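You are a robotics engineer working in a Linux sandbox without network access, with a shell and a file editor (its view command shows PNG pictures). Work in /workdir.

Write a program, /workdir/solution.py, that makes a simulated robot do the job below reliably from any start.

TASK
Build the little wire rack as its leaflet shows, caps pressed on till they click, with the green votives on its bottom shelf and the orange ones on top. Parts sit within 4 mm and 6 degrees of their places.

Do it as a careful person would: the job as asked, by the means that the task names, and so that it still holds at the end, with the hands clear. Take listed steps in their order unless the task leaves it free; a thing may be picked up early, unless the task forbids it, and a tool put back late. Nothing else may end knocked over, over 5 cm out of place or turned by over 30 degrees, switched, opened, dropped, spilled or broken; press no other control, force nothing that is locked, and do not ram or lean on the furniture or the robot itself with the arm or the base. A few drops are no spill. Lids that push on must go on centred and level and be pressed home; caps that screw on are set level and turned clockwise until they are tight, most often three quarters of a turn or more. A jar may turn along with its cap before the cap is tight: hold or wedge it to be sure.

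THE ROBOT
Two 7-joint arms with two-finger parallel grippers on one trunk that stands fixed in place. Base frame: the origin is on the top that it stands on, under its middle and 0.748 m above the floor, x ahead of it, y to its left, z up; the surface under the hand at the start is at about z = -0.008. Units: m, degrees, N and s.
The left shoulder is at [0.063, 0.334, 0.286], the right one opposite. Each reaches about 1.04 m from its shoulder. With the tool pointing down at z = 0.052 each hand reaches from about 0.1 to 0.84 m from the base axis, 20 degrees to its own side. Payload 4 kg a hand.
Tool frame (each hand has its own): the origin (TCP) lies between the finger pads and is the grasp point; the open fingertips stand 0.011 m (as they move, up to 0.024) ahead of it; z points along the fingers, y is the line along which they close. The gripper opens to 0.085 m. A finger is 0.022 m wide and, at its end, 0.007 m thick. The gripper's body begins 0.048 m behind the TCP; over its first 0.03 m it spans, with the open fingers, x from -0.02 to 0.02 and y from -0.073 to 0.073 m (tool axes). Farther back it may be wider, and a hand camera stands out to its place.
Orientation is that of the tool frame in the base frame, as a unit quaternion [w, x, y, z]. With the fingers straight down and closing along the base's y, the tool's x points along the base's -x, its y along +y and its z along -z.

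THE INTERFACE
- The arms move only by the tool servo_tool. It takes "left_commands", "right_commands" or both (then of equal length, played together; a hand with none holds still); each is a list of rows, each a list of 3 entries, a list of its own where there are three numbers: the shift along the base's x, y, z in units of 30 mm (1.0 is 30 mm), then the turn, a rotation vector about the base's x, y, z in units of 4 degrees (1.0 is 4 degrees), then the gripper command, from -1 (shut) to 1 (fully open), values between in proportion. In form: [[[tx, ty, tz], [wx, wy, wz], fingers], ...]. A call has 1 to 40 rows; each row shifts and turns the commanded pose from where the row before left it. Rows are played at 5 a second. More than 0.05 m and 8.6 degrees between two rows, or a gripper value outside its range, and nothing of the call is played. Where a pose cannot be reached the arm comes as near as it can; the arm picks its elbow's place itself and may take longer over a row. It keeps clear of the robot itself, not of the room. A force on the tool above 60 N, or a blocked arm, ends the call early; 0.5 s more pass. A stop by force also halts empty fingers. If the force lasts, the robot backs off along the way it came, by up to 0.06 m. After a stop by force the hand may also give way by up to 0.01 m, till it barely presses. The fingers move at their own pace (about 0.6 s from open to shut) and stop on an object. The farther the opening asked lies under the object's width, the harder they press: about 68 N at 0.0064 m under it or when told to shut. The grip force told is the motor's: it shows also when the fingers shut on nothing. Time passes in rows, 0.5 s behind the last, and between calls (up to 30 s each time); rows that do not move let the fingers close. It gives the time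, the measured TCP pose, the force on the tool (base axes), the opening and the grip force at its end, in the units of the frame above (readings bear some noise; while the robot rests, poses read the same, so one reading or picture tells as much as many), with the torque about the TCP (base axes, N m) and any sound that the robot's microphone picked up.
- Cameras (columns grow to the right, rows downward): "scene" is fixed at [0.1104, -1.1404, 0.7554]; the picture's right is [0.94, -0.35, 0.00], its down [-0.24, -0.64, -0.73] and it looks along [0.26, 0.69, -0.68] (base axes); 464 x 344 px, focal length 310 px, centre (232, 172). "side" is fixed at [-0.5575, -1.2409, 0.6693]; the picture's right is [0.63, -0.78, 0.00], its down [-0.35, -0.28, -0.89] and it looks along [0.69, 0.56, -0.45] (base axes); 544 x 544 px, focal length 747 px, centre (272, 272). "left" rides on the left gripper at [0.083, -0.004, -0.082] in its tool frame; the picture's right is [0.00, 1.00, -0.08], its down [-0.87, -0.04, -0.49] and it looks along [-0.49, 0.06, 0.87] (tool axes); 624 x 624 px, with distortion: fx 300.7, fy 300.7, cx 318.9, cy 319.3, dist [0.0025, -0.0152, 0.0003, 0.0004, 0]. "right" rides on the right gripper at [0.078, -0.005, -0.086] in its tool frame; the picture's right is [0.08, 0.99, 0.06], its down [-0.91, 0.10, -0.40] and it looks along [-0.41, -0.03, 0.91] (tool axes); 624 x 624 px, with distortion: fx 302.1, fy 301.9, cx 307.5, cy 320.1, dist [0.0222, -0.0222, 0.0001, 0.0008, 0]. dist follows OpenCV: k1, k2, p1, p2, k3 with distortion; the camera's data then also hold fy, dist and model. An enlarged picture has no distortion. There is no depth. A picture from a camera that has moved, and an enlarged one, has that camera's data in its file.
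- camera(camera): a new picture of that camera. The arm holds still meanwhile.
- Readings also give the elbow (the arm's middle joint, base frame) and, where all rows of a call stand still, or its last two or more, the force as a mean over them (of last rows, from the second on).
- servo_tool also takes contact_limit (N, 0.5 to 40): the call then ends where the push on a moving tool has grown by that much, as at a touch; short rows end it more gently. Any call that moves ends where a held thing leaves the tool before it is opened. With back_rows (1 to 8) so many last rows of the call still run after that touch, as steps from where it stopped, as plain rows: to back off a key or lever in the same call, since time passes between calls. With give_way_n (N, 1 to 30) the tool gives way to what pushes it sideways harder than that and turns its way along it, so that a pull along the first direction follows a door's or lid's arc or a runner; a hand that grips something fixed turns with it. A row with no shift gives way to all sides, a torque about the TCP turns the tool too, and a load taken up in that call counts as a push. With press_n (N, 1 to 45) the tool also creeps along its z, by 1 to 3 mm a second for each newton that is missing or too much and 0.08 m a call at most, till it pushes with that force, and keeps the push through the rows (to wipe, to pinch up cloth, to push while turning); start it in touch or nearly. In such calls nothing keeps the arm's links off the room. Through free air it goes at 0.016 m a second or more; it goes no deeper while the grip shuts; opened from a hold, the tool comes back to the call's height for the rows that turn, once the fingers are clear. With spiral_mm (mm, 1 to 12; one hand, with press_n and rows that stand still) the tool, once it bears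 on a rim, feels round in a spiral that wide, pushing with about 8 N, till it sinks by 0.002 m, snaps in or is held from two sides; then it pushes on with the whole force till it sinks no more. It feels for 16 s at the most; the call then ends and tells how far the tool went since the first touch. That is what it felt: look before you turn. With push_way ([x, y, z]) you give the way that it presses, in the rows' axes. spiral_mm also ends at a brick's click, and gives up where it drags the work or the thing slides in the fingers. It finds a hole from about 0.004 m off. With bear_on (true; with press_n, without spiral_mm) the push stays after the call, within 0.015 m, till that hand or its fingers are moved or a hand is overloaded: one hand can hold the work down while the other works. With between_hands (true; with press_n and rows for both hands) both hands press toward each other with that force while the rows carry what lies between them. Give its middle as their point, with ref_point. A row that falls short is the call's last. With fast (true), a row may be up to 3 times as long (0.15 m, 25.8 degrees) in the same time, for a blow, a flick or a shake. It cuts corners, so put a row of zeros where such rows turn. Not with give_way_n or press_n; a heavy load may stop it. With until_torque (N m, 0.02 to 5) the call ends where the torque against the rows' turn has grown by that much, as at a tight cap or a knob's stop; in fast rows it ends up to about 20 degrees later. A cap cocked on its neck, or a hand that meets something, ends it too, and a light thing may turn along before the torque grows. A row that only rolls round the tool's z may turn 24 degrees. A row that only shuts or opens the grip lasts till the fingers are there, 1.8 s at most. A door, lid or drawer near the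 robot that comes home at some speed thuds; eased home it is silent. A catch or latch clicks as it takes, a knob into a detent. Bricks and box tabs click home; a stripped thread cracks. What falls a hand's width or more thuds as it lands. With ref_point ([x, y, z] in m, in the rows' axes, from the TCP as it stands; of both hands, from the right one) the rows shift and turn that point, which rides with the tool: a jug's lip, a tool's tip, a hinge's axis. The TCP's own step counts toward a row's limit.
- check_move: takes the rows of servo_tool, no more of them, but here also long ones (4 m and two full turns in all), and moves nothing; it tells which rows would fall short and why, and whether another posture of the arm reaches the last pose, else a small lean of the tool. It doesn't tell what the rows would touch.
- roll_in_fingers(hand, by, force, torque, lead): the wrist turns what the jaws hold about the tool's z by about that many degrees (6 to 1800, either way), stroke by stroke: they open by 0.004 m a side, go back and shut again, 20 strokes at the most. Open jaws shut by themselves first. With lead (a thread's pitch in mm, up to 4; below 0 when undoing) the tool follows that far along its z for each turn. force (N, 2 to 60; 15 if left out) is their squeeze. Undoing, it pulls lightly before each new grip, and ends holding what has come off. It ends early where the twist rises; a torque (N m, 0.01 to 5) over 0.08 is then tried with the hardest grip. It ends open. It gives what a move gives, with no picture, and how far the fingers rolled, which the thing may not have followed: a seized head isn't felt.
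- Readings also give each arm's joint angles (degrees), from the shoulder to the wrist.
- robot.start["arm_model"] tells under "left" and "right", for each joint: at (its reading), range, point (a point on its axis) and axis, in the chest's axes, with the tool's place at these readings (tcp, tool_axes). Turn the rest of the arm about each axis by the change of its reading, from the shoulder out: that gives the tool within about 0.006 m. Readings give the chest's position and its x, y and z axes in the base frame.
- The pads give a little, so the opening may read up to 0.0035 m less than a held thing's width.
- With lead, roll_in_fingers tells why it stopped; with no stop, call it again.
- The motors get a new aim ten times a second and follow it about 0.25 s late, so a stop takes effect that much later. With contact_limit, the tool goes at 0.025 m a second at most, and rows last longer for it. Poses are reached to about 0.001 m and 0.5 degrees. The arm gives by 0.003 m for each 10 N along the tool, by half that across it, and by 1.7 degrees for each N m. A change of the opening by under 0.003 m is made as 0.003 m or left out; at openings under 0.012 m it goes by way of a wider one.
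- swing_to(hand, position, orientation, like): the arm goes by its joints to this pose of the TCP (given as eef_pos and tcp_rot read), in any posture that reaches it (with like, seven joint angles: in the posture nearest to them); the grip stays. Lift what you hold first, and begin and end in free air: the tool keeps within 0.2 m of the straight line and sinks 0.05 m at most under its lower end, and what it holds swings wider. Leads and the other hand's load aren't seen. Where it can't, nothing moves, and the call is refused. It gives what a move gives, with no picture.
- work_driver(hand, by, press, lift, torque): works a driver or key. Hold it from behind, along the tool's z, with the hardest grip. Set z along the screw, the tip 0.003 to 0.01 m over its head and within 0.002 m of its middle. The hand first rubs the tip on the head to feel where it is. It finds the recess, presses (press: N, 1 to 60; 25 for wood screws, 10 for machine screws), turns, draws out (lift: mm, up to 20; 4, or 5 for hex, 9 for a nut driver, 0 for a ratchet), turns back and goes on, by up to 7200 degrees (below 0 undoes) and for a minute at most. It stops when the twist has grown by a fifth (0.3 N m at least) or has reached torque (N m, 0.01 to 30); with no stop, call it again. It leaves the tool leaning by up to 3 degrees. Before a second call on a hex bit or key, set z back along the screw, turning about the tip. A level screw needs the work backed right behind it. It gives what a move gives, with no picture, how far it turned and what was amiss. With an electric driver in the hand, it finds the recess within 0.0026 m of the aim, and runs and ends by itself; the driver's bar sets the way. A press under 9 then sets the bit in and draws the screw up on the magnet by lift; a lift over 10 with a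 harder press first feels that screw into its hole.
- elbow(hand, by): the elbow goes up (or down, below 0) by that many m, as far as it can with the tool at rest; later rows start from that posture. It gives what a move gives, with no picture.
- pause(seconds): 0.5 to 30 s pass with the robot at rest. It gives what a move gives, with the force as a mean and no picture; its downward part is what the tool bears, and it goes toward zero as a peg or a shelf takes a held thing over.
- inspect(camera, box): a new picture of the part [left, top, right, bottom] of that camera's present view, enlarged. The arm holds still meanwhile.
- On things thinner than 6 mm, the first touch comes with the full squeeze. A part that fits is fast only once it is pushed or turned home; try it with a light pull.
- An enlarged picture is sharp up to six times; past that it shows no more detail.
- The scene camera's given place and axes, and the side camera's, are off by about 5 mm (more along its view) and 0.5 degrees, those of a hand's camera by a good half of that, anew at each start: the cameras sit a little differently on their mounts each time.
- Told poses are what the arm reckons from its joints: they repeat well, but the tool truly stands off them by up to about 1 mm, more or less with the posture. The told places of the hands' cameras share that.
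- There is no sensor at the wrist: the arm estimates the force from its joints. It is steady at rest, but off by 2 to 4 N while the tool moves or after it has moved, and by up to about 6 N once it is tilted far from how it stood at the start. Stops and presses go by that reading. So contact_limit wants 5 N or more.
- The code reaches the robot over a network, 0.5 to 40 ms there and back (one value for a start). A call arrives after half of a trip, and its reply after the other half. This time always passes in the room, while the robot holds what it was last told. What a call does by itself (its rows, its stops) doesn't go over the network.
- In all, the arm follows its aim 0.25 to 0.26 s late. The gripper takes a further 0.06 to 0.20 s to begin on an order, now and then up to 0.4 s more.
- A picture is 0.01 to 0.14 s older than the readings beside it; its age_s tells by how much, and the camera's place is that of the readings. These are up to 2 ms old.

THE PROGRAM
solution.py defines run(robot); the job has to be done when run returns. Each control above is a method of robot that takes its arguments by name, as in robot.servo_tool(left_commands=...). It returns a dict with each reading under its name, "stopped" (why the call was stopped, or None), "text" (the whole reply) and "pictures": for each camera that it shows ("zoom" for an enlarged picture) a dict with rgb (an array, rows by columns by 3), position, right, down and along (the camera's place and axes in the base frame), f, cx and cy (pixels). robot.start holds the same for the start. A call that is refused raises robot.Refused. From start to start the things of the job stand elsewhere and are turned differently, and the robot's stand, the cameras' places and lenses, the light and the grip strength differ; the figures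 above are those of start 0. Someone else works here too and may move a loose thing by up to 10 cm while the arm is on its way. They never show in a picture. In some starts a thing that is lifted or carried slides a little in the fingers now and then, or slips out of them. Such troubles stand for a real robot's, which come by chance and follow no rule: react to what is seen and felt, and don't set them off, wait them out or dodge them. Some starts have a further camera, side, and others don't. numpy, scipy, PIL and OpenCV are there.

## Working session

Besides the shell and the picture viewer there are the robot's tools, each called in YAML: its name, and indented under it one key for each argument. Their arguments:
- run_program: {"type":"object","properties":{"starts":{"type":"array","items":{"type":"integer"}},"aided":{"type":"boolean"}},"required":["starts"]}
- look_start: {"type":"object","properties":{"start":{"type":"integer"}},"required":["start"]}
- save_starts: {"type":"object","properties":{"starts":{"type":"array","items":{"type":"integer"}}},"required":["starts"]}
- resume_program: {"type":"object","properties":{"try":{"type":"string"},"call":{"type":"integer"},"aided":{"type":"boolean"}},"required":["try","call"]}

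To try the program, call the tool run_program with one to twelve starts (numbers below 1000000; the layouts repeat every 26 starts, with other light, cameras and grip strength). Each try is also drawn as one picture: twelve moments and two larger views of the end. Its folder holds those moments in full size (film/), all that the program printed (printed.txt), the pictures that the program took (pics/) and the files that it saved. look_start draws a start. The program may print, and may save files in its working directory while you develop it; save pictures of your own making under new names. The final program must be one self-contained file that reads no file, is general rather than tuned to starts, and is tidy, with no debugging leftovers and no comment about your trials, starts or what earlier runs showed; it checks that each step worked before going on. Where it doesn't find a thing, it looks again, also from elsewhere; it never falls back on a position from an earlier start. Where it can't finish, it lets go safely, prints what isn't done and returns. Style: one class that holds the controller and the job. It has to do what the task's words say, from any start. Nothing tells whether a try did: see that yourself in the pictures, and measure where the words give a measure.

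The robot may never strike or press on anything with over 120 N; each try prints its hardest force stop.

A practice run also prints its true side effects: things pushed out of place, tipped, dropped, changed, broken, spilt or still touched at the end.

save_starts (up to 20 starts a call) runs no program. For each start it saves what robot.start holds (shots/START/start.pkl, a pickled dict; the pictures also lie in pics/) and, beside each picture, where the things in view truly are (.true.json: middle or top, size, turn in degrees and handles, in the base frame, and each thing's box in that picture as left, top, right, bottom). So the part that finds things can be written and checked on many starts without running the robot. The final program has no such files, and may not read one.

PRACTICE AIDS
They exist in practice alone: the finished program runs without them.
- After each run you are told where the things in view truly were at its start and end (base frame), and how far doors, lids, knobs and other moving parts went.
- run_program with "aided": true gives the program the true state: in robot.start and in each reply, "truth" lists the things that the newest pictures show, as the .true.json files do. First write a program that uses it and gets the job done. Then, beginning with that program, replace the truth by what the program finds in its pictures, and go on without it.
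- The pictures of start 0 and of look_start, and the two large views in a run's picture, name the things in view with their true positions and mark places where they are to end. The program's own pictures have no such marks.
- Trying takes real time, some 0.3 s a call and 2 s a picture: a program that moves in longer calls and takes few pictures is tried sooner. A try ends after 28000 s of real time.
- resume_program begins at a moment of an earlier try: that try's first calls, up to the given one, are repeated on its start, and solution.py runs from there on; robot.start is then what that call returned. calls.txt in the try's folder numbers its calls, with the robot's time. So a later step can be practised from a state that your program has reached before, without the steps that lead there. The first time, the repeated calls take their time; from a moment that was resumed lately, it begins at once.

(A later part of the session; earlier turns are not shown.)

```bash
cd /workdir && cat src/a_head.py src/b_edges.py
```

```text
"""Build the little wire rack and stock it with its votives."""
import contextlib
import itertools
from types import SimpleNamespace as Record

import cv2
import numpy as np
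from scipy import ndimage
from scipy.optimize import least_squares, minimize
from scipy.spatial.transform import Rotation

MM = 0.001
DEG = np.pi / 180
X, Y, Z = np.eye(3)


# ---------------------------------------------------------------- geometry

def unit(v):
    v = np.asarray(v, float)
    return v / np.maximum(np.linalg.norm(v, axis=-1, keepdims=True), 1e-12)


def wrap(angle, period=2 * np.pi):
    return (angle + period / 2) % period - period / 2


def rot(vector):
    return cv2.Rodrigues(np.asarray(vector, float))[0]


def rotvec(matrix):
    return Rotation.from_matrix(matrix).as_rotvec()


def frame(position=(0, 0, 0), axes=np.eye(3)):
    pose = np.eye(4)
    pose[:3, :3], pose[:3, 3] = axes, position
    return pose


def upright(position, yaw=0.0):
    return frame(position, rot(yaw * Z))


def inverse(pose):
    return frame(-pose[:3, :3].T @ pose[:3, 3], pose[:3, :3].T)


def apply(pose, points):
    return np.asarray(points, float) @ pose[:3, :3].T + pose[:3, 3]


def shifted(pose, by):
    return frame(pose[:3, 3] + by, pose[:3, :3])


def yaw_of(pose):
    return np.arctan2(pose[1, 0], pose[0, 0])


def tilt_of(pose):
    return np.arccos(np.clip(pose[2, 2], -1, 1))


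def bearing(angle):
    return np.array([np.cos(angle), np.sin(angle), 0.0])


def apart(a, b):
    """Level distance between two points."""
    return np.linalg.norm((np.asarray(a) - b)[..., :2], axis=-1)


def amended(record, **changes):
    return Record(**{**vars(record), **changes})


def without(things, *unwanted):
    return [thing for thing in things if not any(thing is other for other in unwanted)]


# ---------------------------------------------------------------- outlines in pictures
# A view is an undistorted picture with its camera: rgb, pose, f, centre and a mask of what is hidden.
# A shape is a set of edge samples, made from level rings and from rods that show two outlines.

def make_shape(rings=(), rods=(), scale=1.0, spacing=3.0):
    """rings: (x, y, z, radius); rods: (end, end, radius), plain edges if the radius is 0; all in mm."""
    at, way, side = [], [], []
    for *middle, radius in rings:
        count = int(np.clip(18 * radius / spacing, 16, 48))
        angle = (np.arange(count) + 0.4) * 2 * np.pi / count
        out = np.c_[np.cos(angle), np.sin(angle), 0 * angle]
        at.append(middle + radius * out)
        way.append(np.cross(Z, out))
        side.append(0 * angle)
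    rods = [(np.array(a, float), np.array(b, float), radius) for a, b, radius in rods]
    for a, b, radius in rods:
        count = int(np.clip(np.linalg.norm(b - a) / spacing, 2, 48))
        for offset in {radius, -radius}:
            at.append(a + (np.arange(count)[:, None] + 0.5) / count * (b - a))
            way.append(np.tile(unit(b - a), (count, 1)))
            side.append(np.full(count, offset))
    k = scale * MM
    return Record(at=np.vstack(at) * k, way=np.vstack(way), side=np.concatenate(side) * k,
                  solids=[(a * k, b * k, radius * k) for a, b, radius in rods if radius > 1.8])


def project(view, points):
    local = (np.asarray(points) - view.pose[:3, 3]) @ view.pose[:3, :3]
    return local[..., :2] / np.maximum(local[..., 2:], 1e-3) * view.f + view.centre


def in_sight(view, pixels, border=3):
    rows, columns = view.hidden.shape
    u, v = np.round(pixels).astype(int).T
    inside = (u >= border) & (v >= border) & (u < columns - border) & (v < rows - border)
    return inside & (view.hidden[np.clip(v, 0, rows - 1), np.clip(u, 0, columns - 1)] == 0)


def behind(points, eye, solids):
    """Which points are hidden from the eye by one of the solid cylinders."""
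    ray, hidden = unit(eye - points), np.zeros(len(points), bool)
    for a, b, radius in solids:
        length, axis = np.linalg.norm(b - a), unit(b - a)
        height, climb = (points - a) @ axis, ray @ axis + 1e-9
        out, drift = points - a - np.outer(height, axis), ray - np.outer(climb, axis)
        speed, lead = (drift ** 2).sum(1) + 1e-12, (out * drift).sum(1)
        root = np.sqrt(np.maximum(lead ** 2 - speed * ((out ** 2).sum(1) - (radius - 0.1 * MM) ** 2), 0))
        ends = np.sort([-height / climb, (length - height) / climb], axis=0)
        enters = np.maximum(np.maximum((-lead - root) / speed, ends[0]), 0.2 * MM)
        hidden |= np.minimum((root - lead) / speed, ends[1]) > enters
    return hidden


def outline(shape, pose, view):
    """The visible edge samples: their places on the part, their pixels and their normals in the picture."""
    eye = apply(inverse(pose), view.pose[:3, 3])
    across = np.cross(shape.way, eye - shape.at)
    points = shape.at + across * (shape.side / np.sqrt(np.maximum((across ** 2).sum(1) - shape.side ** 2, 1e-10)))[:, None]
    world = apply(pose, points)
    pixels = project(view, world)
    tangent = project(view, world + 1e-4 * shape.way @ pose[:3, :3].T) - pixels
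    keep = in_sight(view, pixels) & ~behind(points, eye, shape.solids) & ((across ** 2).sum(1) > 4 * shape.side ** 2)
    return points[keep], pixels[keep], unit(tangent[keep, ::-1] * (-1, 1))


def tone_of(rgb):
    """The smoothed logarithm of the colours, in which edges count the same in light and shade."""
    return cv2.GaussianBlur(cv2.LUT(rgb, np.log(np.arange(16, 272, dtype=np.float32))), (0, 0), 0.8)


def crop(view, low, high, shrink=1):
    """A window of the view, made ready for finding edges."""
    left, top = np.maximum(np.floor(low), 0).astype(int)
    right, bottom = np.minimum(np.ceil(high), view.hidden.shape[::-1]).astype(int)
    size = (right - left) // shrink, (bottom - top) // shrink
    if min(size) < 8:
        return None
    window = np.s_[top:top + size[1] * shrink, left:left + size[0] * shrink]
    return Record(pose=view.pose, f=view.f / shrink, centre=(view.centre + 0.5 - (left, top)) / shrink - 0.5,
                  hidden=view.hidden[window][::shrink, ::shrink],
                  tone=tone_of(cv2.resize(view.rgb[window], size, interpolation=cv2.INTER_AREA)))


def edge_field(tone, floor=None):
    """Each pixel's edge direction as a doubled angle; its length saturates for clear edges."""
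    gx, gy = cv2.Sobel(tone, -1, 1, 0, scale=0.125), cv2.Sobel(tone, -1, 0, 1, scale=0.125)
    xx, yy, xy = (cv2.transform(product, np.ones((1, 3))) for product in (gx * gx, gy * gy, gx * gy))
    if floor is None:
        floor = float(np.clip(3 * np.sqrt(np.percentile((xx + yy)[::3, ::3], 35)), 0.012, 0.04))
    total = xx + yy + floor ** 2
    return cv2.merge([(xx - yy) / total, 2 * xy / total])


def doubled(normals):
    return np.c_[normals[:, 0] ** 2 - normals[:, 1] ** 2, 2 * normals[:, 0] * normals[:, 1]].astype(np.float32)


def sample(image, pixels):
    pixels = np.asarray(pixels, np.float32)
    return cv2.remap(image, pixels[..., 0], pixels[..., 1], cv2.INTER_LINEAR, borderMode=cv2.BORDER_REPLICATE)


def nearest_edges(window, pixels, normals, span):
    """For each sample, the distance along its normal to the likeliest edge, and how clear that edge is."""
    steps = np.arange(-np.ceil(2.5 * span) - 1.5, np.ceil(2.5 * span) + 2, 0.5)
    line = pixels[:, None] + steps[:, None] * normals[:, None]
    along = (normals[:, ::-1] * (1, -1))[:, None]
    profile = sum(sample(window.tone, line + k * along) for k in (-1.5, 0, 1.5)) / 3
    slope = np.linalg.norm(profile[:, 2:] - profile[:, :-2], axis=2)
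    before, peak, after = slope[:, :-2], slope[:, 1:-1], slope[:, 2:]
    clear = (peak > before) * (peak >= after) * peak ** 2 / (peak ** 2 + 0.035 ** 2)
    best = np.arange(len(pixels)), (clear * np.exp(-0.5 * (steps[2:-2] / span) ** 2)).argmax(1)
    fine = 0.25 * (before - after)[best] / np.minimum((before - 2 * peak + after)[best], -1e-9)
    return steps[2:-2][best[1]] + np.clip(fine, -0.5, 0.5), clear[best]


def nudged(pose, step, pivot):
    """The pose after a shift and a turn along the axes of the pivot, a frame on the part."""
    return pose @ pivot @ frame(step[:3], rot(step[3:])) @ inverse(pivot)


def fit_edges(shape, pose, windows, slack, spans=(3, 2, 1.2), pivot=np.eye(4)):
    """Move the pose till the outline lies on edges. slack: the shifts and turns to expect."""
    slack, moved = np.asarray(slack, float), np.zeros(6)
    for span in spans:
        slopes, gaps, weights = [], [], []
        for window in windows:
            points, pixels, normals = outline(shape, pose, window)
            if len(points) == 0:
                continue
            gap, clear = nearest_edges(window, pixels, normals, span)
            depth = (apply(pose, points) - window.pose[:3, 3]) @ window.pose[:3, 2]
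            pull = np.c_[normals * window.f, -((pixels - window.centre) * normals).sum(1)] / depth[:, None]
            pull = pull @ window.pose[:3, :3].T @ (pose @ pivot)[:3, :3]
            slopes.append(np.c_[pull, np.cross(apply(inverse(pivot), points), pull)] * slack)
            gaps.append(gap)
            weights.append(clear)
        if not gaps:
            break
        slope, gap, clear = np.vstack(slopes), np.concatenate(gaps), np.concatenate(weights)
        step = np.zeros(6)
        for _ in range(5):
            weight = clear / (1 + ((gap - slope @ step) / (0.5 * span)) ** 2)
            step = np.linalg.solve(slope.T @ (slope * weight[:, None]) + np.eye(6), slope.T @ (weight * gap) - moved)
        moved += step
        pose = nudged(pose, step * slack, pivot)
    return pose


def edge_match(shape, pose, windows):
    """How well the outline lies on edges of its own direction: about 0 by chance, 1 at best."""
    total, count = 0.0, 0
    for window in windows:
        _, pixels, normals = outline(shape, pose, window)
        if len(pixels):
            total += float((sample(window.field, pixels[None])[0] * doubled(normals)).sum())
            count += len(pixels)
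    return total / max(count, 0.3 * len(shape.at))


def window_on(view, shape, pose, reach, grain=0.1 * MM):
    """The window that holds the shape wherever it is within reach; None if too little of it is in view."""
    _, pixels, _ = outline(shape, pose, view)
    if len(pixels) < 12:
        return None
    per_metre = view.f / ((apply(pose, shape.at.mean(0)) - view.pose[:3, 3]) @ view.pose[:3, 2])
    margin = reach * per_metre + 12
    window = crop(view, pixels.min(0) - margin, pixels.max(0) + margin, max(1, int(grain * per_metre + 0.5)))
    if window:
        window.field, window.per_metre = edge_field(window.tone), per_metre * window.f / view.f
    return window


def best_shifts(window, shape, pose, reach, count=3):
    """Slide the outline over the window; gives the best poses, each with its match."""
    points, pixels, normals = outline(shape, pose, window)
    if len(points) < 12:
        return []
    span = int(reach * window.per_metre) + 1
    planes = [np.pad(plane, span) for plane in cv2.split(window.field)]
    votes = np.zeros((2 * span + 1,) * 2, np.float32)
    for (u, v), weights in zip(np.round(pixels).astype(int), doubled(normals)):
        for plane, weight in zip(planes, weights):
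            votes += weight * plane[v:v + 2 * span + 1, u:u + 2 * span + 1]
    found = []
    for _ in range(count):
        _, top, _, spot = cv2.minMaxLoc(votes)
        shift = window.pose[:3, :2] @ (np.array(spot) - span) / window.per_metre
        found.append((top / max(len(points), 0.3 * len(shape.at)), shifted(pose, shift)))
        cv2.circle(votes, spot, 4, -1e3, -1)
    return [item for item in found if item[0] >= 0.8 * found[0][0]]


def sight(view, mark, pose, reach, turn=(0, 0, 0)):
    """Find a mark near where the part's pose puts it. The line of sight is exact, the distance along it is not."""
    shape, pose = mark.shape, pose @ frame(mark.offset)
    coarse = window_on(view, shape, pose, reach, max(0.25 * MM, reach / 50))
    best = None
    for _, guess in best_shifts(coarse, shape, pose, reach) if coarse else []:
        slack = (*[15 * MM] * 3, *turn)
        guess = fit_edges(shape, guess, [coarse], slack, (2, 1.2))
        fine = window_on(view, shape, guess, MM) if coarse.f < view.f else coarse
        if fine is None:
            continue
        if fine is not coarse:
            guess = fit_edges(shape, guess, [fine], slack, (2, 1.2))
        match = edge_match(shape, guess, [fine])
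        if best is None or match > best.match:
            best = Record(pose=guess, point=guess[:3, 3], eye=view.pose[:3, 3], offset=mark.offset, match=match)
    return best


def miss(sighting, point):
    """How far the point lies off the line of sight, as a vector."""
    way, gap = unit(sighting.point - sighting.eye), point - sighting.point
    return gap - (gap @ way) * way


def at_height(eye, point, height):
    """The point moved along its line of sight to that height."""
    return eye + (point - eye) * (height - eye[2]) / (point - eye)[2]


def meeting(a, b):
    """The point where two lines of sight come nearest to each other, and their distance there."""
    rays = np.c_[a.point - a.eye, b.point - b.eye]
    points = np.c_[a.eye, b.eye] + rays * np.linalg.lstsq(rays * (1, -1), b.eye - a.eye, rcond=None)[0]
    return points.mean(1), np.linalg.norm(np.diff(points))


def settle(pose, sightings, slack, pivot=np.eye(4), noise=0.15 * MM):
    """The pose near the given one that explains the sightings of the part's marks."""
    def misfit(step):
        placed, terms = nudged(pose, step * slack, pivot), [step]
        for seen in sightings:
            point, ray = apply(placed, seen.offset), seen.point - seen.eye
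            terms += [miss(seen, point) / noise, [(point - seen.point) @ ray / (0.012 * ray @ ray)]]
        return np.concatenate(terms)

    step = least_squares(misfit, np.zeros(6), loss="soft_l1", f_scale=2.0, xtol=1e-4).x
    return nudged(pose, step * slack, pivot)


def agrees(sighting, pose, within):
    """Whether the sighting fits the part's pose, in its direction and in its apparent size."""
    point, ray = apply(pose, sighting.offset), sighting.point - sighting.eye
    return np.linalg.norm(miss(sighting, point)) < within and abs((point - sighting.point) @ ray) < 0.035 * ray @ ray


def consensus(pose, sightings, slack, needed=1, pivot=np.eye(4)):
    """The pose that enough of the sightings agree on, or None."""
    sightings = list(sightings)
    if sightings:
        pose = shifted(sightings[0].pose, (pose @ pivot - sightings[0].pose @ pivot)[:3, 3])
    while len(sightings) >= needed:
        found = settle(pose, sightings, slack, pivot)
        fits = [agrees(seen, found, MM) for seen in sightings]
        if all(fits):
            return found
        sightings.pop(int(np.argmin([seen.match + fit for seen, fit in zip(sightings, fits)])))
    return None


def held_pose(shots, kind, pose, tool):
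    """The pose of a part that may have slid down between the fingers. shots: views, each with its mark."""
    alone, sightings = len(kind.held) == 1, []
    for view, mark in shots:
        tries = [sight(view, mark, shifted(pose, -slid * MM * Z), 5 * MM if alone else 12 * MM, kind.play[3:] * alone)
                 for slid in range(-6, 35 if alone else 10, 3)]
        sightings += sorted((seen for seen in tries if seen and seen.match > 0.35), key=lambda seen: seen.match)[-1:]
    across = unit(np.cross(tool[:3, 1], Z))
    pivot = inverse(pose) @ frame(tool[:3, 3], np.c_[across, np.cross(Z, across), Z])
    found = consensus(pose, sightings, kind.play, pivot=pivot)
    if found is None or np.linalg.norm(((found - pose) @ pivot)[:3, 3]) > 1.8 * MM:
        found = consensus(pose, sightings, kind.play * (1, 1, 40, 1, 1, 1), pivot=pivot)
    if found is None or alone:
        return found
    windows = [window for view, _ in shots if (window := window_on(view, kind.whole, found, MM))]
    return fit_edges(kind.whole, found, windows, kind.play, pivot=pivot)
```

```bash
cd /workdir && cat src/c_parts.py src/d_hand.py
```

```text
# ---------------------------------------------------------------- the kit
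# Sizes are in mm for a kit of scale 1. A part's frame has its origin in the middle of its underside.

COUNTS = {"footed shelf": 1, "shelf": 2, "long post": 4, "short post": 4, "votive": 4, "cap": 4, "rail": 2}
CORNERS = [(105, 56), (-105, 56), (-105, -56), (105, -56)]
SOCKETS = [(60, 62.8), (-60, 62.8), (-60, -62.8), (60, -62.8)]
STANDS = [(36, 0), (-36, 0)]
COLLAR, FOOT, STUD, PIN, BLOCK, LEG = 14.0, 5.6, 15.2, 29.0, 14.5, 10.5
LONG, SHORT, CAP, VOTIVE, RAIL, HOLDER = 120.6, 92.5, 22.0, 50.0, 44.5, 42.2
STANDING = np.array([5 * MM, 5 * MM, 0.5 * MM, 0, 0, 3 * DEG])


def turned(rings, drums=()):
    """A round figure from rings (z, radius) and solid drums (from z, to z, radius)."""
    return [(0, 0, z, r) for z, r in rings], [((0, 0, low), (0, 0, high), r) for low, high, r in drums]


def rail_figure(lowest=LEG):
    bend = [(52 + 8 * np.cos(a), 0, RAIL - 10 + 8 * np.sin(a)) for a in np.linspace(0, np.pi / 2, 5)]
    half = [(60, 0, lowest), *bend]
    line = half + [(-x, y, z) for x, y, z in half[::-1]]
    return [], [(a, b, 2) for a, b in zip(line, line[1:])] + [((-57, 0, 28.3), (57, 0, 28.3), 1.5)]


def grooves(length):
    return np.arange(25.1, length - PIN - 8, 12.7)


def post_figure(length):
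    shoulder, lips = length - PIN, [(z + lip, 8) for z in grooves(length) for lip in (-0.6, 0.6)]
    return turned([(length, 3), (length - 1.5, 4.5), (shoulder, 4.5), (shoulder, 8), (0, 8), (0, 5), *lips],
                  [(shoulder, length - 1.5, 4.5), (0, shoulder, 8)])


def deck_figure(top):
    wires = [((x, -53, top - 0.8), (x, 53, top - 0.8), 0.8) for x in range(-75, 76, 10)]
    for side, z in itertools.product((1, -1), (top - 1.7, top - 12)):
        wires += [((-94, 56 * side, z), (94, 56 * side, z), 1.5), ((105 * side, -45, z), (105 * side, 45, z), 1.5)]
    return [], wires


def oblong(left, front, right, back, z):
    corners = [(left, front, z), (right, front, z), (right, back, z), (left, back, z)]
    return [(corners[index - 1], corners[index], 0) for index in range(4)]


def make_marks(figure, scale, places=((0, 0, 0),)):
    shape = make_shape(*figure, scale, 1.5)
    return [Record(shape=shape, figure=figure, offset=np.array(place) * scale * MM) for place in places]


def at_corners(height, corners=CORNERS):
    return [(x, y, height) for x, y in corners]


COLLAR_FIGURE = turned([(0, 5.45), (0, 10), (-COLLAR, 10)], [(-COLLAR, 0, 10)])
STUD_FIGURE = turned([(STUD, 3), (STUD - 1.5, 4.5), (0, 10), (-COLLAR, 10)], [(0, STUD - 1.5, 4.5), (-COLLAR, 0, 10)])
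PIN_FIGURE = turned([(PIN, 3), (PIN - 1.5, 4.5), (0, 4.5), (0, 8)], [(0, PIN - 1.5, 4.5), (-20, 0, 8)])
SOCKET_FIGURE = turned([(0, 5.43), (0, 3.55), (-1.27, 2.33)])
CAP_FIGURE = turned([(CAP - 2.5, 10.4), (0, 10.4)], [(0, CAP - 2.5, 10.4)])
VOTIVE_FIGURE = turned([(VOTIVE, 22), (VOTIVE, 19.9), (0, 20)], [(z, z + 9.8, 20.2 + z / 25) for z in range(0, 50, 10)])
DOME = [(x, 0, CAP + 0.2 - x * x / 40) for x in (-9, -3, 3, 9)]
GLEAM = [((x, y, 2), (x, y, CAP - 6), 0) for x, y in ((-4.5, 9.5), (0, 10.5), (4.5, 9.5))]
FALLEN_CAP_FIGURE = CAP_FIGURE[0] + [(0, 0, 0, 5.1)], CAP_FIGURE[1] + GLEAM + [(a, b, 0) for a, b in zip(DOME, DOME[1:])]


def pinch(point, yaw, tilt, bite, width, room, cost=0.0):
    """A grip: the fingertips reach the bite past the point, shut to the width and open by the room."""
    tool = backed(frame(np.multiply(point, MM), pointing(yaw, tilt)), fingertip(width * MM) - bite * MM)
    return Record(pose=tool, point=point, width=width * MM, opening=(width + room) * MM, cost=cost)


def from_above(height, bite, width, room, asides=(0,)):
    """Grips on an upright part; tilted fingertips reach no lower than straight ones."""
    return [pinch((aside, 0, height), 0, tilt, (bite - 8 * abs(np.sin(tilt))) / np.cos(tilt), width, room,
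                  3.8 * abs(tilt) + 0.5 * bool(aside)) for aside in asides for tilt in np.arange(-45, 46, 9) * DEG]


def from_aside(heights, width):
    """Grips on a round part from all sides, for when it has fallen; the deeper and the wider open, the better."""
    return [pinch((0, 0, height), 0, tilt * DEG, bite, width, room, (8 - bite) / 6 + (13 - room) / 5)
            for height, tilt, bite, room in itertools.product(heights, range(-165, 181, 15), (8, 5, 2, -1, -3), (13, 5))]


def by_corners(scale):
    """Grips with one finger on a collar and the other in the angle behind it: these bear a shelf's leverage."""
    outer, inner = 10 * scale, 11 + 2.1 * scale
    inset = (inner - outer) / np.sqrt(8)
    return [pinch((105 * scale - inset, side * (56 * scale - inset), 7), (turn - 45 * side) * DEG, 0, 6.2,
                  outer + inner, min(39 * scale - 31.5, 7), turn / 180) for side in (1, -1) for turn in (0, 180)]


def by_ends(scale):
    """Grips on the end of a shelf whose corners are out of reach."""
    return [pinch((105 * scale, aside * scale, 7), yaw * DEG, tilt, (6.2 - 11 * abs(np.sin(tilt))) / np.cos(tilt), 3 * scale, 13,
                  8 + 3 * abs(tilt) + abs(aside) / 20)
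            for aside, yaw, tilt in itertools.product((0, 28, -28), (90, -90), (0, 20 * DEG, -20 * DEG))]


def make_kit(scale):
    """The kinds of part.

    marks: the shapes that tell one, each with its place on the part. waiting, held: the same, in its
    holder and in the hand. whole: all of its outline.
    bulk: the room it takes, as blocks (x, y, from z, to z, half length, half width, rounding).
    rests: how high over the table it waits. rings: their height and radii, to spot it from above.
    spins: the turns about its z that leave it the same. slack, play: how far it may be from where it was
    seen, on the table and in the hand.
    chance: the match that look-alikes reach. fallen: the same kind when it lies about anyhow.
    """
    k, kit = scale * MM, {}

    def kind(name, marks, more, bulk, rests, rings, grips, chance, turns=24, sway=(0, 0, 0)):
        circles, rods = [], []
        for mark in marks + more:
            circles += [(*(ring[:3] + mark.offset / k), ring[3]) for ring in mark.figure[0]]
            rods += [(a + mark.offset / k, b + mark.offset / k, r) for a, b, r in mark.figure[1]]
        kit[name] = Record(name=name, marks=marks, waiting=marks, held=marks, whole=make_shape(circles, rods, scale, 1.5),
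                           bulk=np.array(bulk) * k, rests=rests * k, rings=np.array(rings) * k, grips=grips,
                           spins=np.array([upright((0, 0, 0), turn * 2 * np.pi / turns) for turn in range(turns)]),
                           slack=STANDING * (1, 1, 1, 1, 1, turns == 2),
                           play=np.r_[0.8 * MM, 0.5 * MM, 0.6 * MM, np.multiply(sway, DEG)], chance=chance, fallen=None)

    def fallen(name, figure, length, size, grips, chance):
        kit[name].fallen = amended(kit[name], waiting=[], held=[], rests=0.0, grips=grips, chance=chance, length=length,
                                   size=size * k, middle=length / 2 * k * Z, whole=make_shape(*figure, scale, 1.5),
                                   sparse=make_shape(*figure, scale, size / 12))

    def shelf(name, corner, top, height, more):
        bulk = [(0, 0, 0, top, 76, 69, 0), *((x, y, 0, height, 0, 0, 11) for x, y in CORNERS)]
        for side in 1, -1:
            bulk += [(105 * side, 0, 0, top, 2, 56, 0), (0, 56 * side, 0, top, 105, 2, 0)]
        kind(name, make_marks(corner, scale, at_corners(top)), more + make_marks(deck_figure(top), scale), bulk, 0,
             (top, 10), by_corners(scale) + by_ends(scale), 0.48, 2, (2, 3, 0.7))

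    def post(name, length):
        bulk = [(0, 0, 0, length - PIN, 0, 0, 8), (0, 0, 0, length, 0, 0, 4.5)]
        kind(name, make_marks(post_figure(length), scale), [], bulk, BLOCK, (length - PIN, 8),
             from_above((length - 14) * scale, 12 * scale, 9 * scale, 10), 0.38, sway=(0.7, 3, 0))
        fallen(name, post_figure(length), length, length / 2, from_aside([(length - 14) * scale], 9 * scale)
               + from_aside(np.arange(length - PIN - 12, 9, -17) * scale, 16 * scale), 0.38)

    sockets = make_marks(SOCKET_FIGURE, scale, at_corners(COLLAR, SOCKETS))
    shelf("shelf", COLLAR_FIGURE, COLLAR, COLLAR, sockets)
    shelf("footed shelf", STUD_FIGURE, FOOT + COLLAR, FOOT + COLLAR + STUD, [])
    post("long post", LONG)
    post("short post", SHORT)
    kind("votive", make_marks(VOTIVE_FIGURE, scale), [], [(0, 0, 0, VOTIVE, 0, 0, 22)], 0, (VOTIVE, 22, 19.9),
         from_above(29 * scale, 12 * scale, 44 * scale, 12), 0.55)
    kind("cap", make_marks(CAP_FIGURE, scale), [], [(0, 0, 0, CAP, 0, 0, 10.4)], 0, (CAP - 2.5, 10.4),
         from_above(11 * scale, 8 * scale, 20.8 * scale, 10), 0.52)
    kind("rail", make_marks(rail_figure(), scale), make_marks(rail_figure(0), scale), [(0, 0, 0, RAIL, 60, 0, 2)],
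         BLOCK - LEG, (RAIL - 2,), from_above(35 * scale, 19 * scale, 4 * scale, 12, (0, 28, -28)), 0.44, 2)
    fallen("votive", VOTIVE_FIGURE, VOTIVE, 28, from_aside(np.array([39, 25, 11]) * scale, 43 * scale), 0.5)
    fallen("cap", FALLEN_CAP_FIGURE, CAP, 16, from_aside([10 * scale], 20.8 * scale), 0.42)
    fallen("rail", rail_figure(0), RAIL, 60, kit["rail"].grips, 0.45)
    kit["rail"].waiting = make_marks(([], rail_figure()[1] + oblong(-80, -15, 80, 55, LEG)), scale)
    kit["rail"].held, kit["shelf"].held = [], kit["shelf"].marks + sockets
    return kit


def make_steps(scale):
    """The leaflet's steps, in the footed shelf's frame.

    Each has its kind of part, the places that take one, how deep it slides on there, and the marks that
    show where the rack stands by then.
    """
    def step(name, places, depth, figure, marks, colour=None):
        return Record(name=name, colour=colour, places=[frame(np.array(place) * scale * MM) for place in places],
                      depth=depth * scale * MM, leeway=4.2 * MM, marks=make_marks(figure, scale, marks), done=[])

    bottom = FOOT + COLLAR
    middle = bottom + LONG - PIN + COLLAR
    top = middle + SHORT - PIN + COLLAR
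    return [
        step("long post", at_corners(bottom), STUD, STUD_FIGURE, at_corners(bottom)),
        step("votive", at_corners(bottom, STANDS), 0, PIN_FIGURE, at_corners(middle - COLLAR), "green"),
        step("shelf", [(0, 0, middle - COLLAR)], PIN, PIN_FIGURE, at_corners(middle - COLLAR)),
        step("short post", at_corners(middle), STUD, STUD_FIGURE, at_corners(middle)),
        step("shelf", [(0, 0, top - COLLAR)], PIN, PIN_FIGURE, at_corners(top - COLLAR)),
        step("cap", at_corners(top), STUD, STUD_FIGURE, at_corners(top)),
        step("rail", [(0, y, top - LEG) for _, y in SOCKETS[1:3]], LEG, SOCKET_FIGURE, at_corners(top, SOCKETS)),
        step("votive", at_corners(top, STANDS), 0, CAP_FIGURE, at_corners(top), "orange"),
    ]


def sits(kind, pose, place):
    """Whether a part that is seen in this pose is in the place."""
    off = inverse(place) @ pose
    turn = max(tilt_of(off), abs(wrap(yaw_of(off), np.pi)) * (len(kind.spins) == 2))
    allowed = {"votive": 3.2, "rail": (7, 3.2, 3.2)}.get(kind.name, 5)
    return np.linalg.norm(off[:3, 3] / MM / allowed) < 1 and turn < 3 * DEG


def block(pose, low, high, half=(0, 0), rounding=0.0):
    """A box along the pose's z whose upright edges are rounded; a cylinder if it is all rounding."""
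    pose, half = pose @ frame((low + high) / 2 * Z), np.array([*half, (high - low) / 2])
    return Record(pose=pose, half=half, rounding=rounding, span=abs(pose[:3, :3]) @ (half + (rounding, rounding, 0)))


def blocks_of(*parts):
    return [block(part.pose @ frame((x, y, 0)), low, high, half, rounding)
            for part in parts for x, y, low, high, *half, rounding in part.kind.bulk]


def clearance(points, blocks, radii=0.0, enough=0.05):
    """The least distance between balls at the points and the blocks, counted up to what is enough."""
    radii, least = np.broadcast_to(radii, len(points)), enough
    low, high = (points - radii[:, None]).min(0), (points + radii[:, None]).max(0)
    middles, spans = np.reshape([(solid.pose[:3, 3], solid.span) for solid in blocks], (-1, 2, 3)).transpose(1, 0, 2)
    near = (np.maximum(middles - high, low - middles) < spans + enough).all(1)
    for solid in itertools.compress(blocks, near):
        x, y, z = (abs((points - solid.pose[:3, 3]) @ solid.pose[:3, :3]) - solid.half).T
        level = np.hypot(np.maximum(x, 0), np.maximum(y, 0)) + np.minimum(np.maximum(x, y), 0) - solid.rounding
        gaps = np.hypot(np.maximum(level, 0), np.maximum(z, 0)) + np.minimum(np.maximum(level, z), 0)
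        least = min(least, (gaps - radii).min())
    return least


# ---------------------------------------------------------------- the hand

def fingertip(opening):
    """How far the fingertips stand ahead of the TCP."""
    return 0.93 * np.sqrt(0.05715 ** 2 - (opening / 2 - 0.005) ** 2) - 0.029


def hand_hulls(opening):
    """The hand as convex pieces, fingers first. Each spans two rectangles: x from, x to, y from, y to, z (mm)."""
    pad, tip = opening / 2 / MM, fingertip(opening) / MM
    knuckle = 65 + pad / 5
    finger = [[(-11, 11, pad, pad + 7, tip), (-11, 11, pad, pad + 7, tip - 38)],
              [(-8, 8, pad + 6, pad + 13.5, tip - 6), (-8, 8, pad + 6, pad + 14, tip - 38)],
              [(-15, 15, pad + 1, pad + 18, tip - 37), (-19, 19, pad - 3, pad + 32, tip - 50)],
              [(-19, 19, pad - 3, pad + 32, tip - 50), (-20, 20, 7, knuckle, -68)],
              [(-20, 20, 0, knuckle, -62), (-20, 20, 0, knuckle, -95)]]
    pieces = [np.array(piece) * (1, 1, side, side, 1) for piece in finger for side in (1, -1)]
    pieces += [[(-20, 20, -24, 24, -48), (-36, 36, -36, 36, -85)],
               [(-58, 0, -24, 24, -83), (-58, 0, -24, 24, -128)],
               [(0, 106, -30, 30, -70), (0, 112, -30, 30, -125)],
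               [(0, 88, -46, 46, -135), (0, 88, -46, 46, -185)]]
    return np.array([[(x, y, z) for *sides, z in piece for x in sides[:2] for y in sides[2:]] for piece in pieces]) * MM


def make_view(hand, rgb, f, centre):
    view = Record(rgb=rgb, pose=hand.tool @ hand.mount, f=f, centre=np.array(centre), hidden=np.zeros(rgb.shape[:2], np.uint8))
    for hull in hand_hulls(hand.width)[:11]:
        corners = cv2.convexHull(np.clip(project(view, apply(hand.tool, hull)), -2e4, 2e4).astype(np.int32))
        cv2.fillConvexPoly(view.hidden, corners, 1)
        cv2.polylines(view.hidden, [corners], True, 1, 1 + int(f / 120))
    return view


def pad_edges(side):
    """The edges of one open finger pad that the hand camera sees, in the tool frame (mm)."""
    face, inner, outer = side * 42.6, side * 44.1, side * 49.13
    return [((-11, face, 7), (-11, face, -25), 0), ((-7, face, 11), (7, face, 11), 0),
            ((11, inner, 7), (11, inner, -25), 0), ((11, outer, 7), (11, outer, -25), 0),
            ((11, side * 44.6, -26.5), (11, side * 48.6, -26.5), 0), ((10, inner, 8.9), (10, side * 48.1, 8.9), 0)]


def find_tool(views):
    """Where the tool truly is, from views of its two open pads that are posed in the told tool frame."""
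    pads = make_shape(rods=pad_edges(1) + pad_edges(-1), spacing=0.8)
    for farther in (0, 3, -3, 6, -6, 9, -9):
        pose, sightings = frame(farther * MM * views[0].pose[:3, 2]), []
        for view, side in zip(views, (1, -1)):
            middle = np.array([5, 45 * side, -5])
            pad = make_shape(rods=[(a - middle, b - middle, 0) for a, b, _ in pad_edges(side)], spacing=1)
            sightings.append(sight(view, Record(shape=pad, offset=middle * MM), pose, 10 * MM))
        pose = settle(pose, list(filter(None, sightings)), [10 * MM] * 3 + [0] * 3)
        windows = list(filter(None, (window_on(view, pads, pose, 2 * MM) for view in views)))
        pose = fit_edges(pads, pose, windows, [3 * MM] * 3 + [0.3 * DEG] * 3, (8, 5, 3, 2, 1.2, 1.2))
        if len(windows) == 2 and edge_match(pads, pose, windows) > 0.8:
            return pose
    return None


def stitched(tiles):
    """One view from enlarged tiles that were taken from one place."""
    centre = np.max([tile.centre for tile in tiles], axis=0)
    size = (centre + np.max([tile.hidden.shape[::-1] - tile.centre for tile in tiles], axis=0)).astype(int)
    view = Record(rgb=np.zeros((size[1], size[0], 3), np.uint8), pose=tiles[0].pose, f=tiles[0].f, centre=centre,
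                  hidden=np.ones(size[::-1], np.uint8))
    for tile in tiles:
        zoom = view.f / tile.f
        warp = np.c_[zoom * np.eye(2), centre - zoom * tile.centre]
        cv2.warpAffine(tile.rgb, warp, tuple(size), view.rgb, cv2.INTER_CUBIC, cv2.BORDER_TRANSPARENT)
        cv2.warpAffine(tile.hidden, warp, tuple(size), view.hidden, cv2.INTER_CUBIC, cv2.BORDER_TRANSPARENT)
    return view
```

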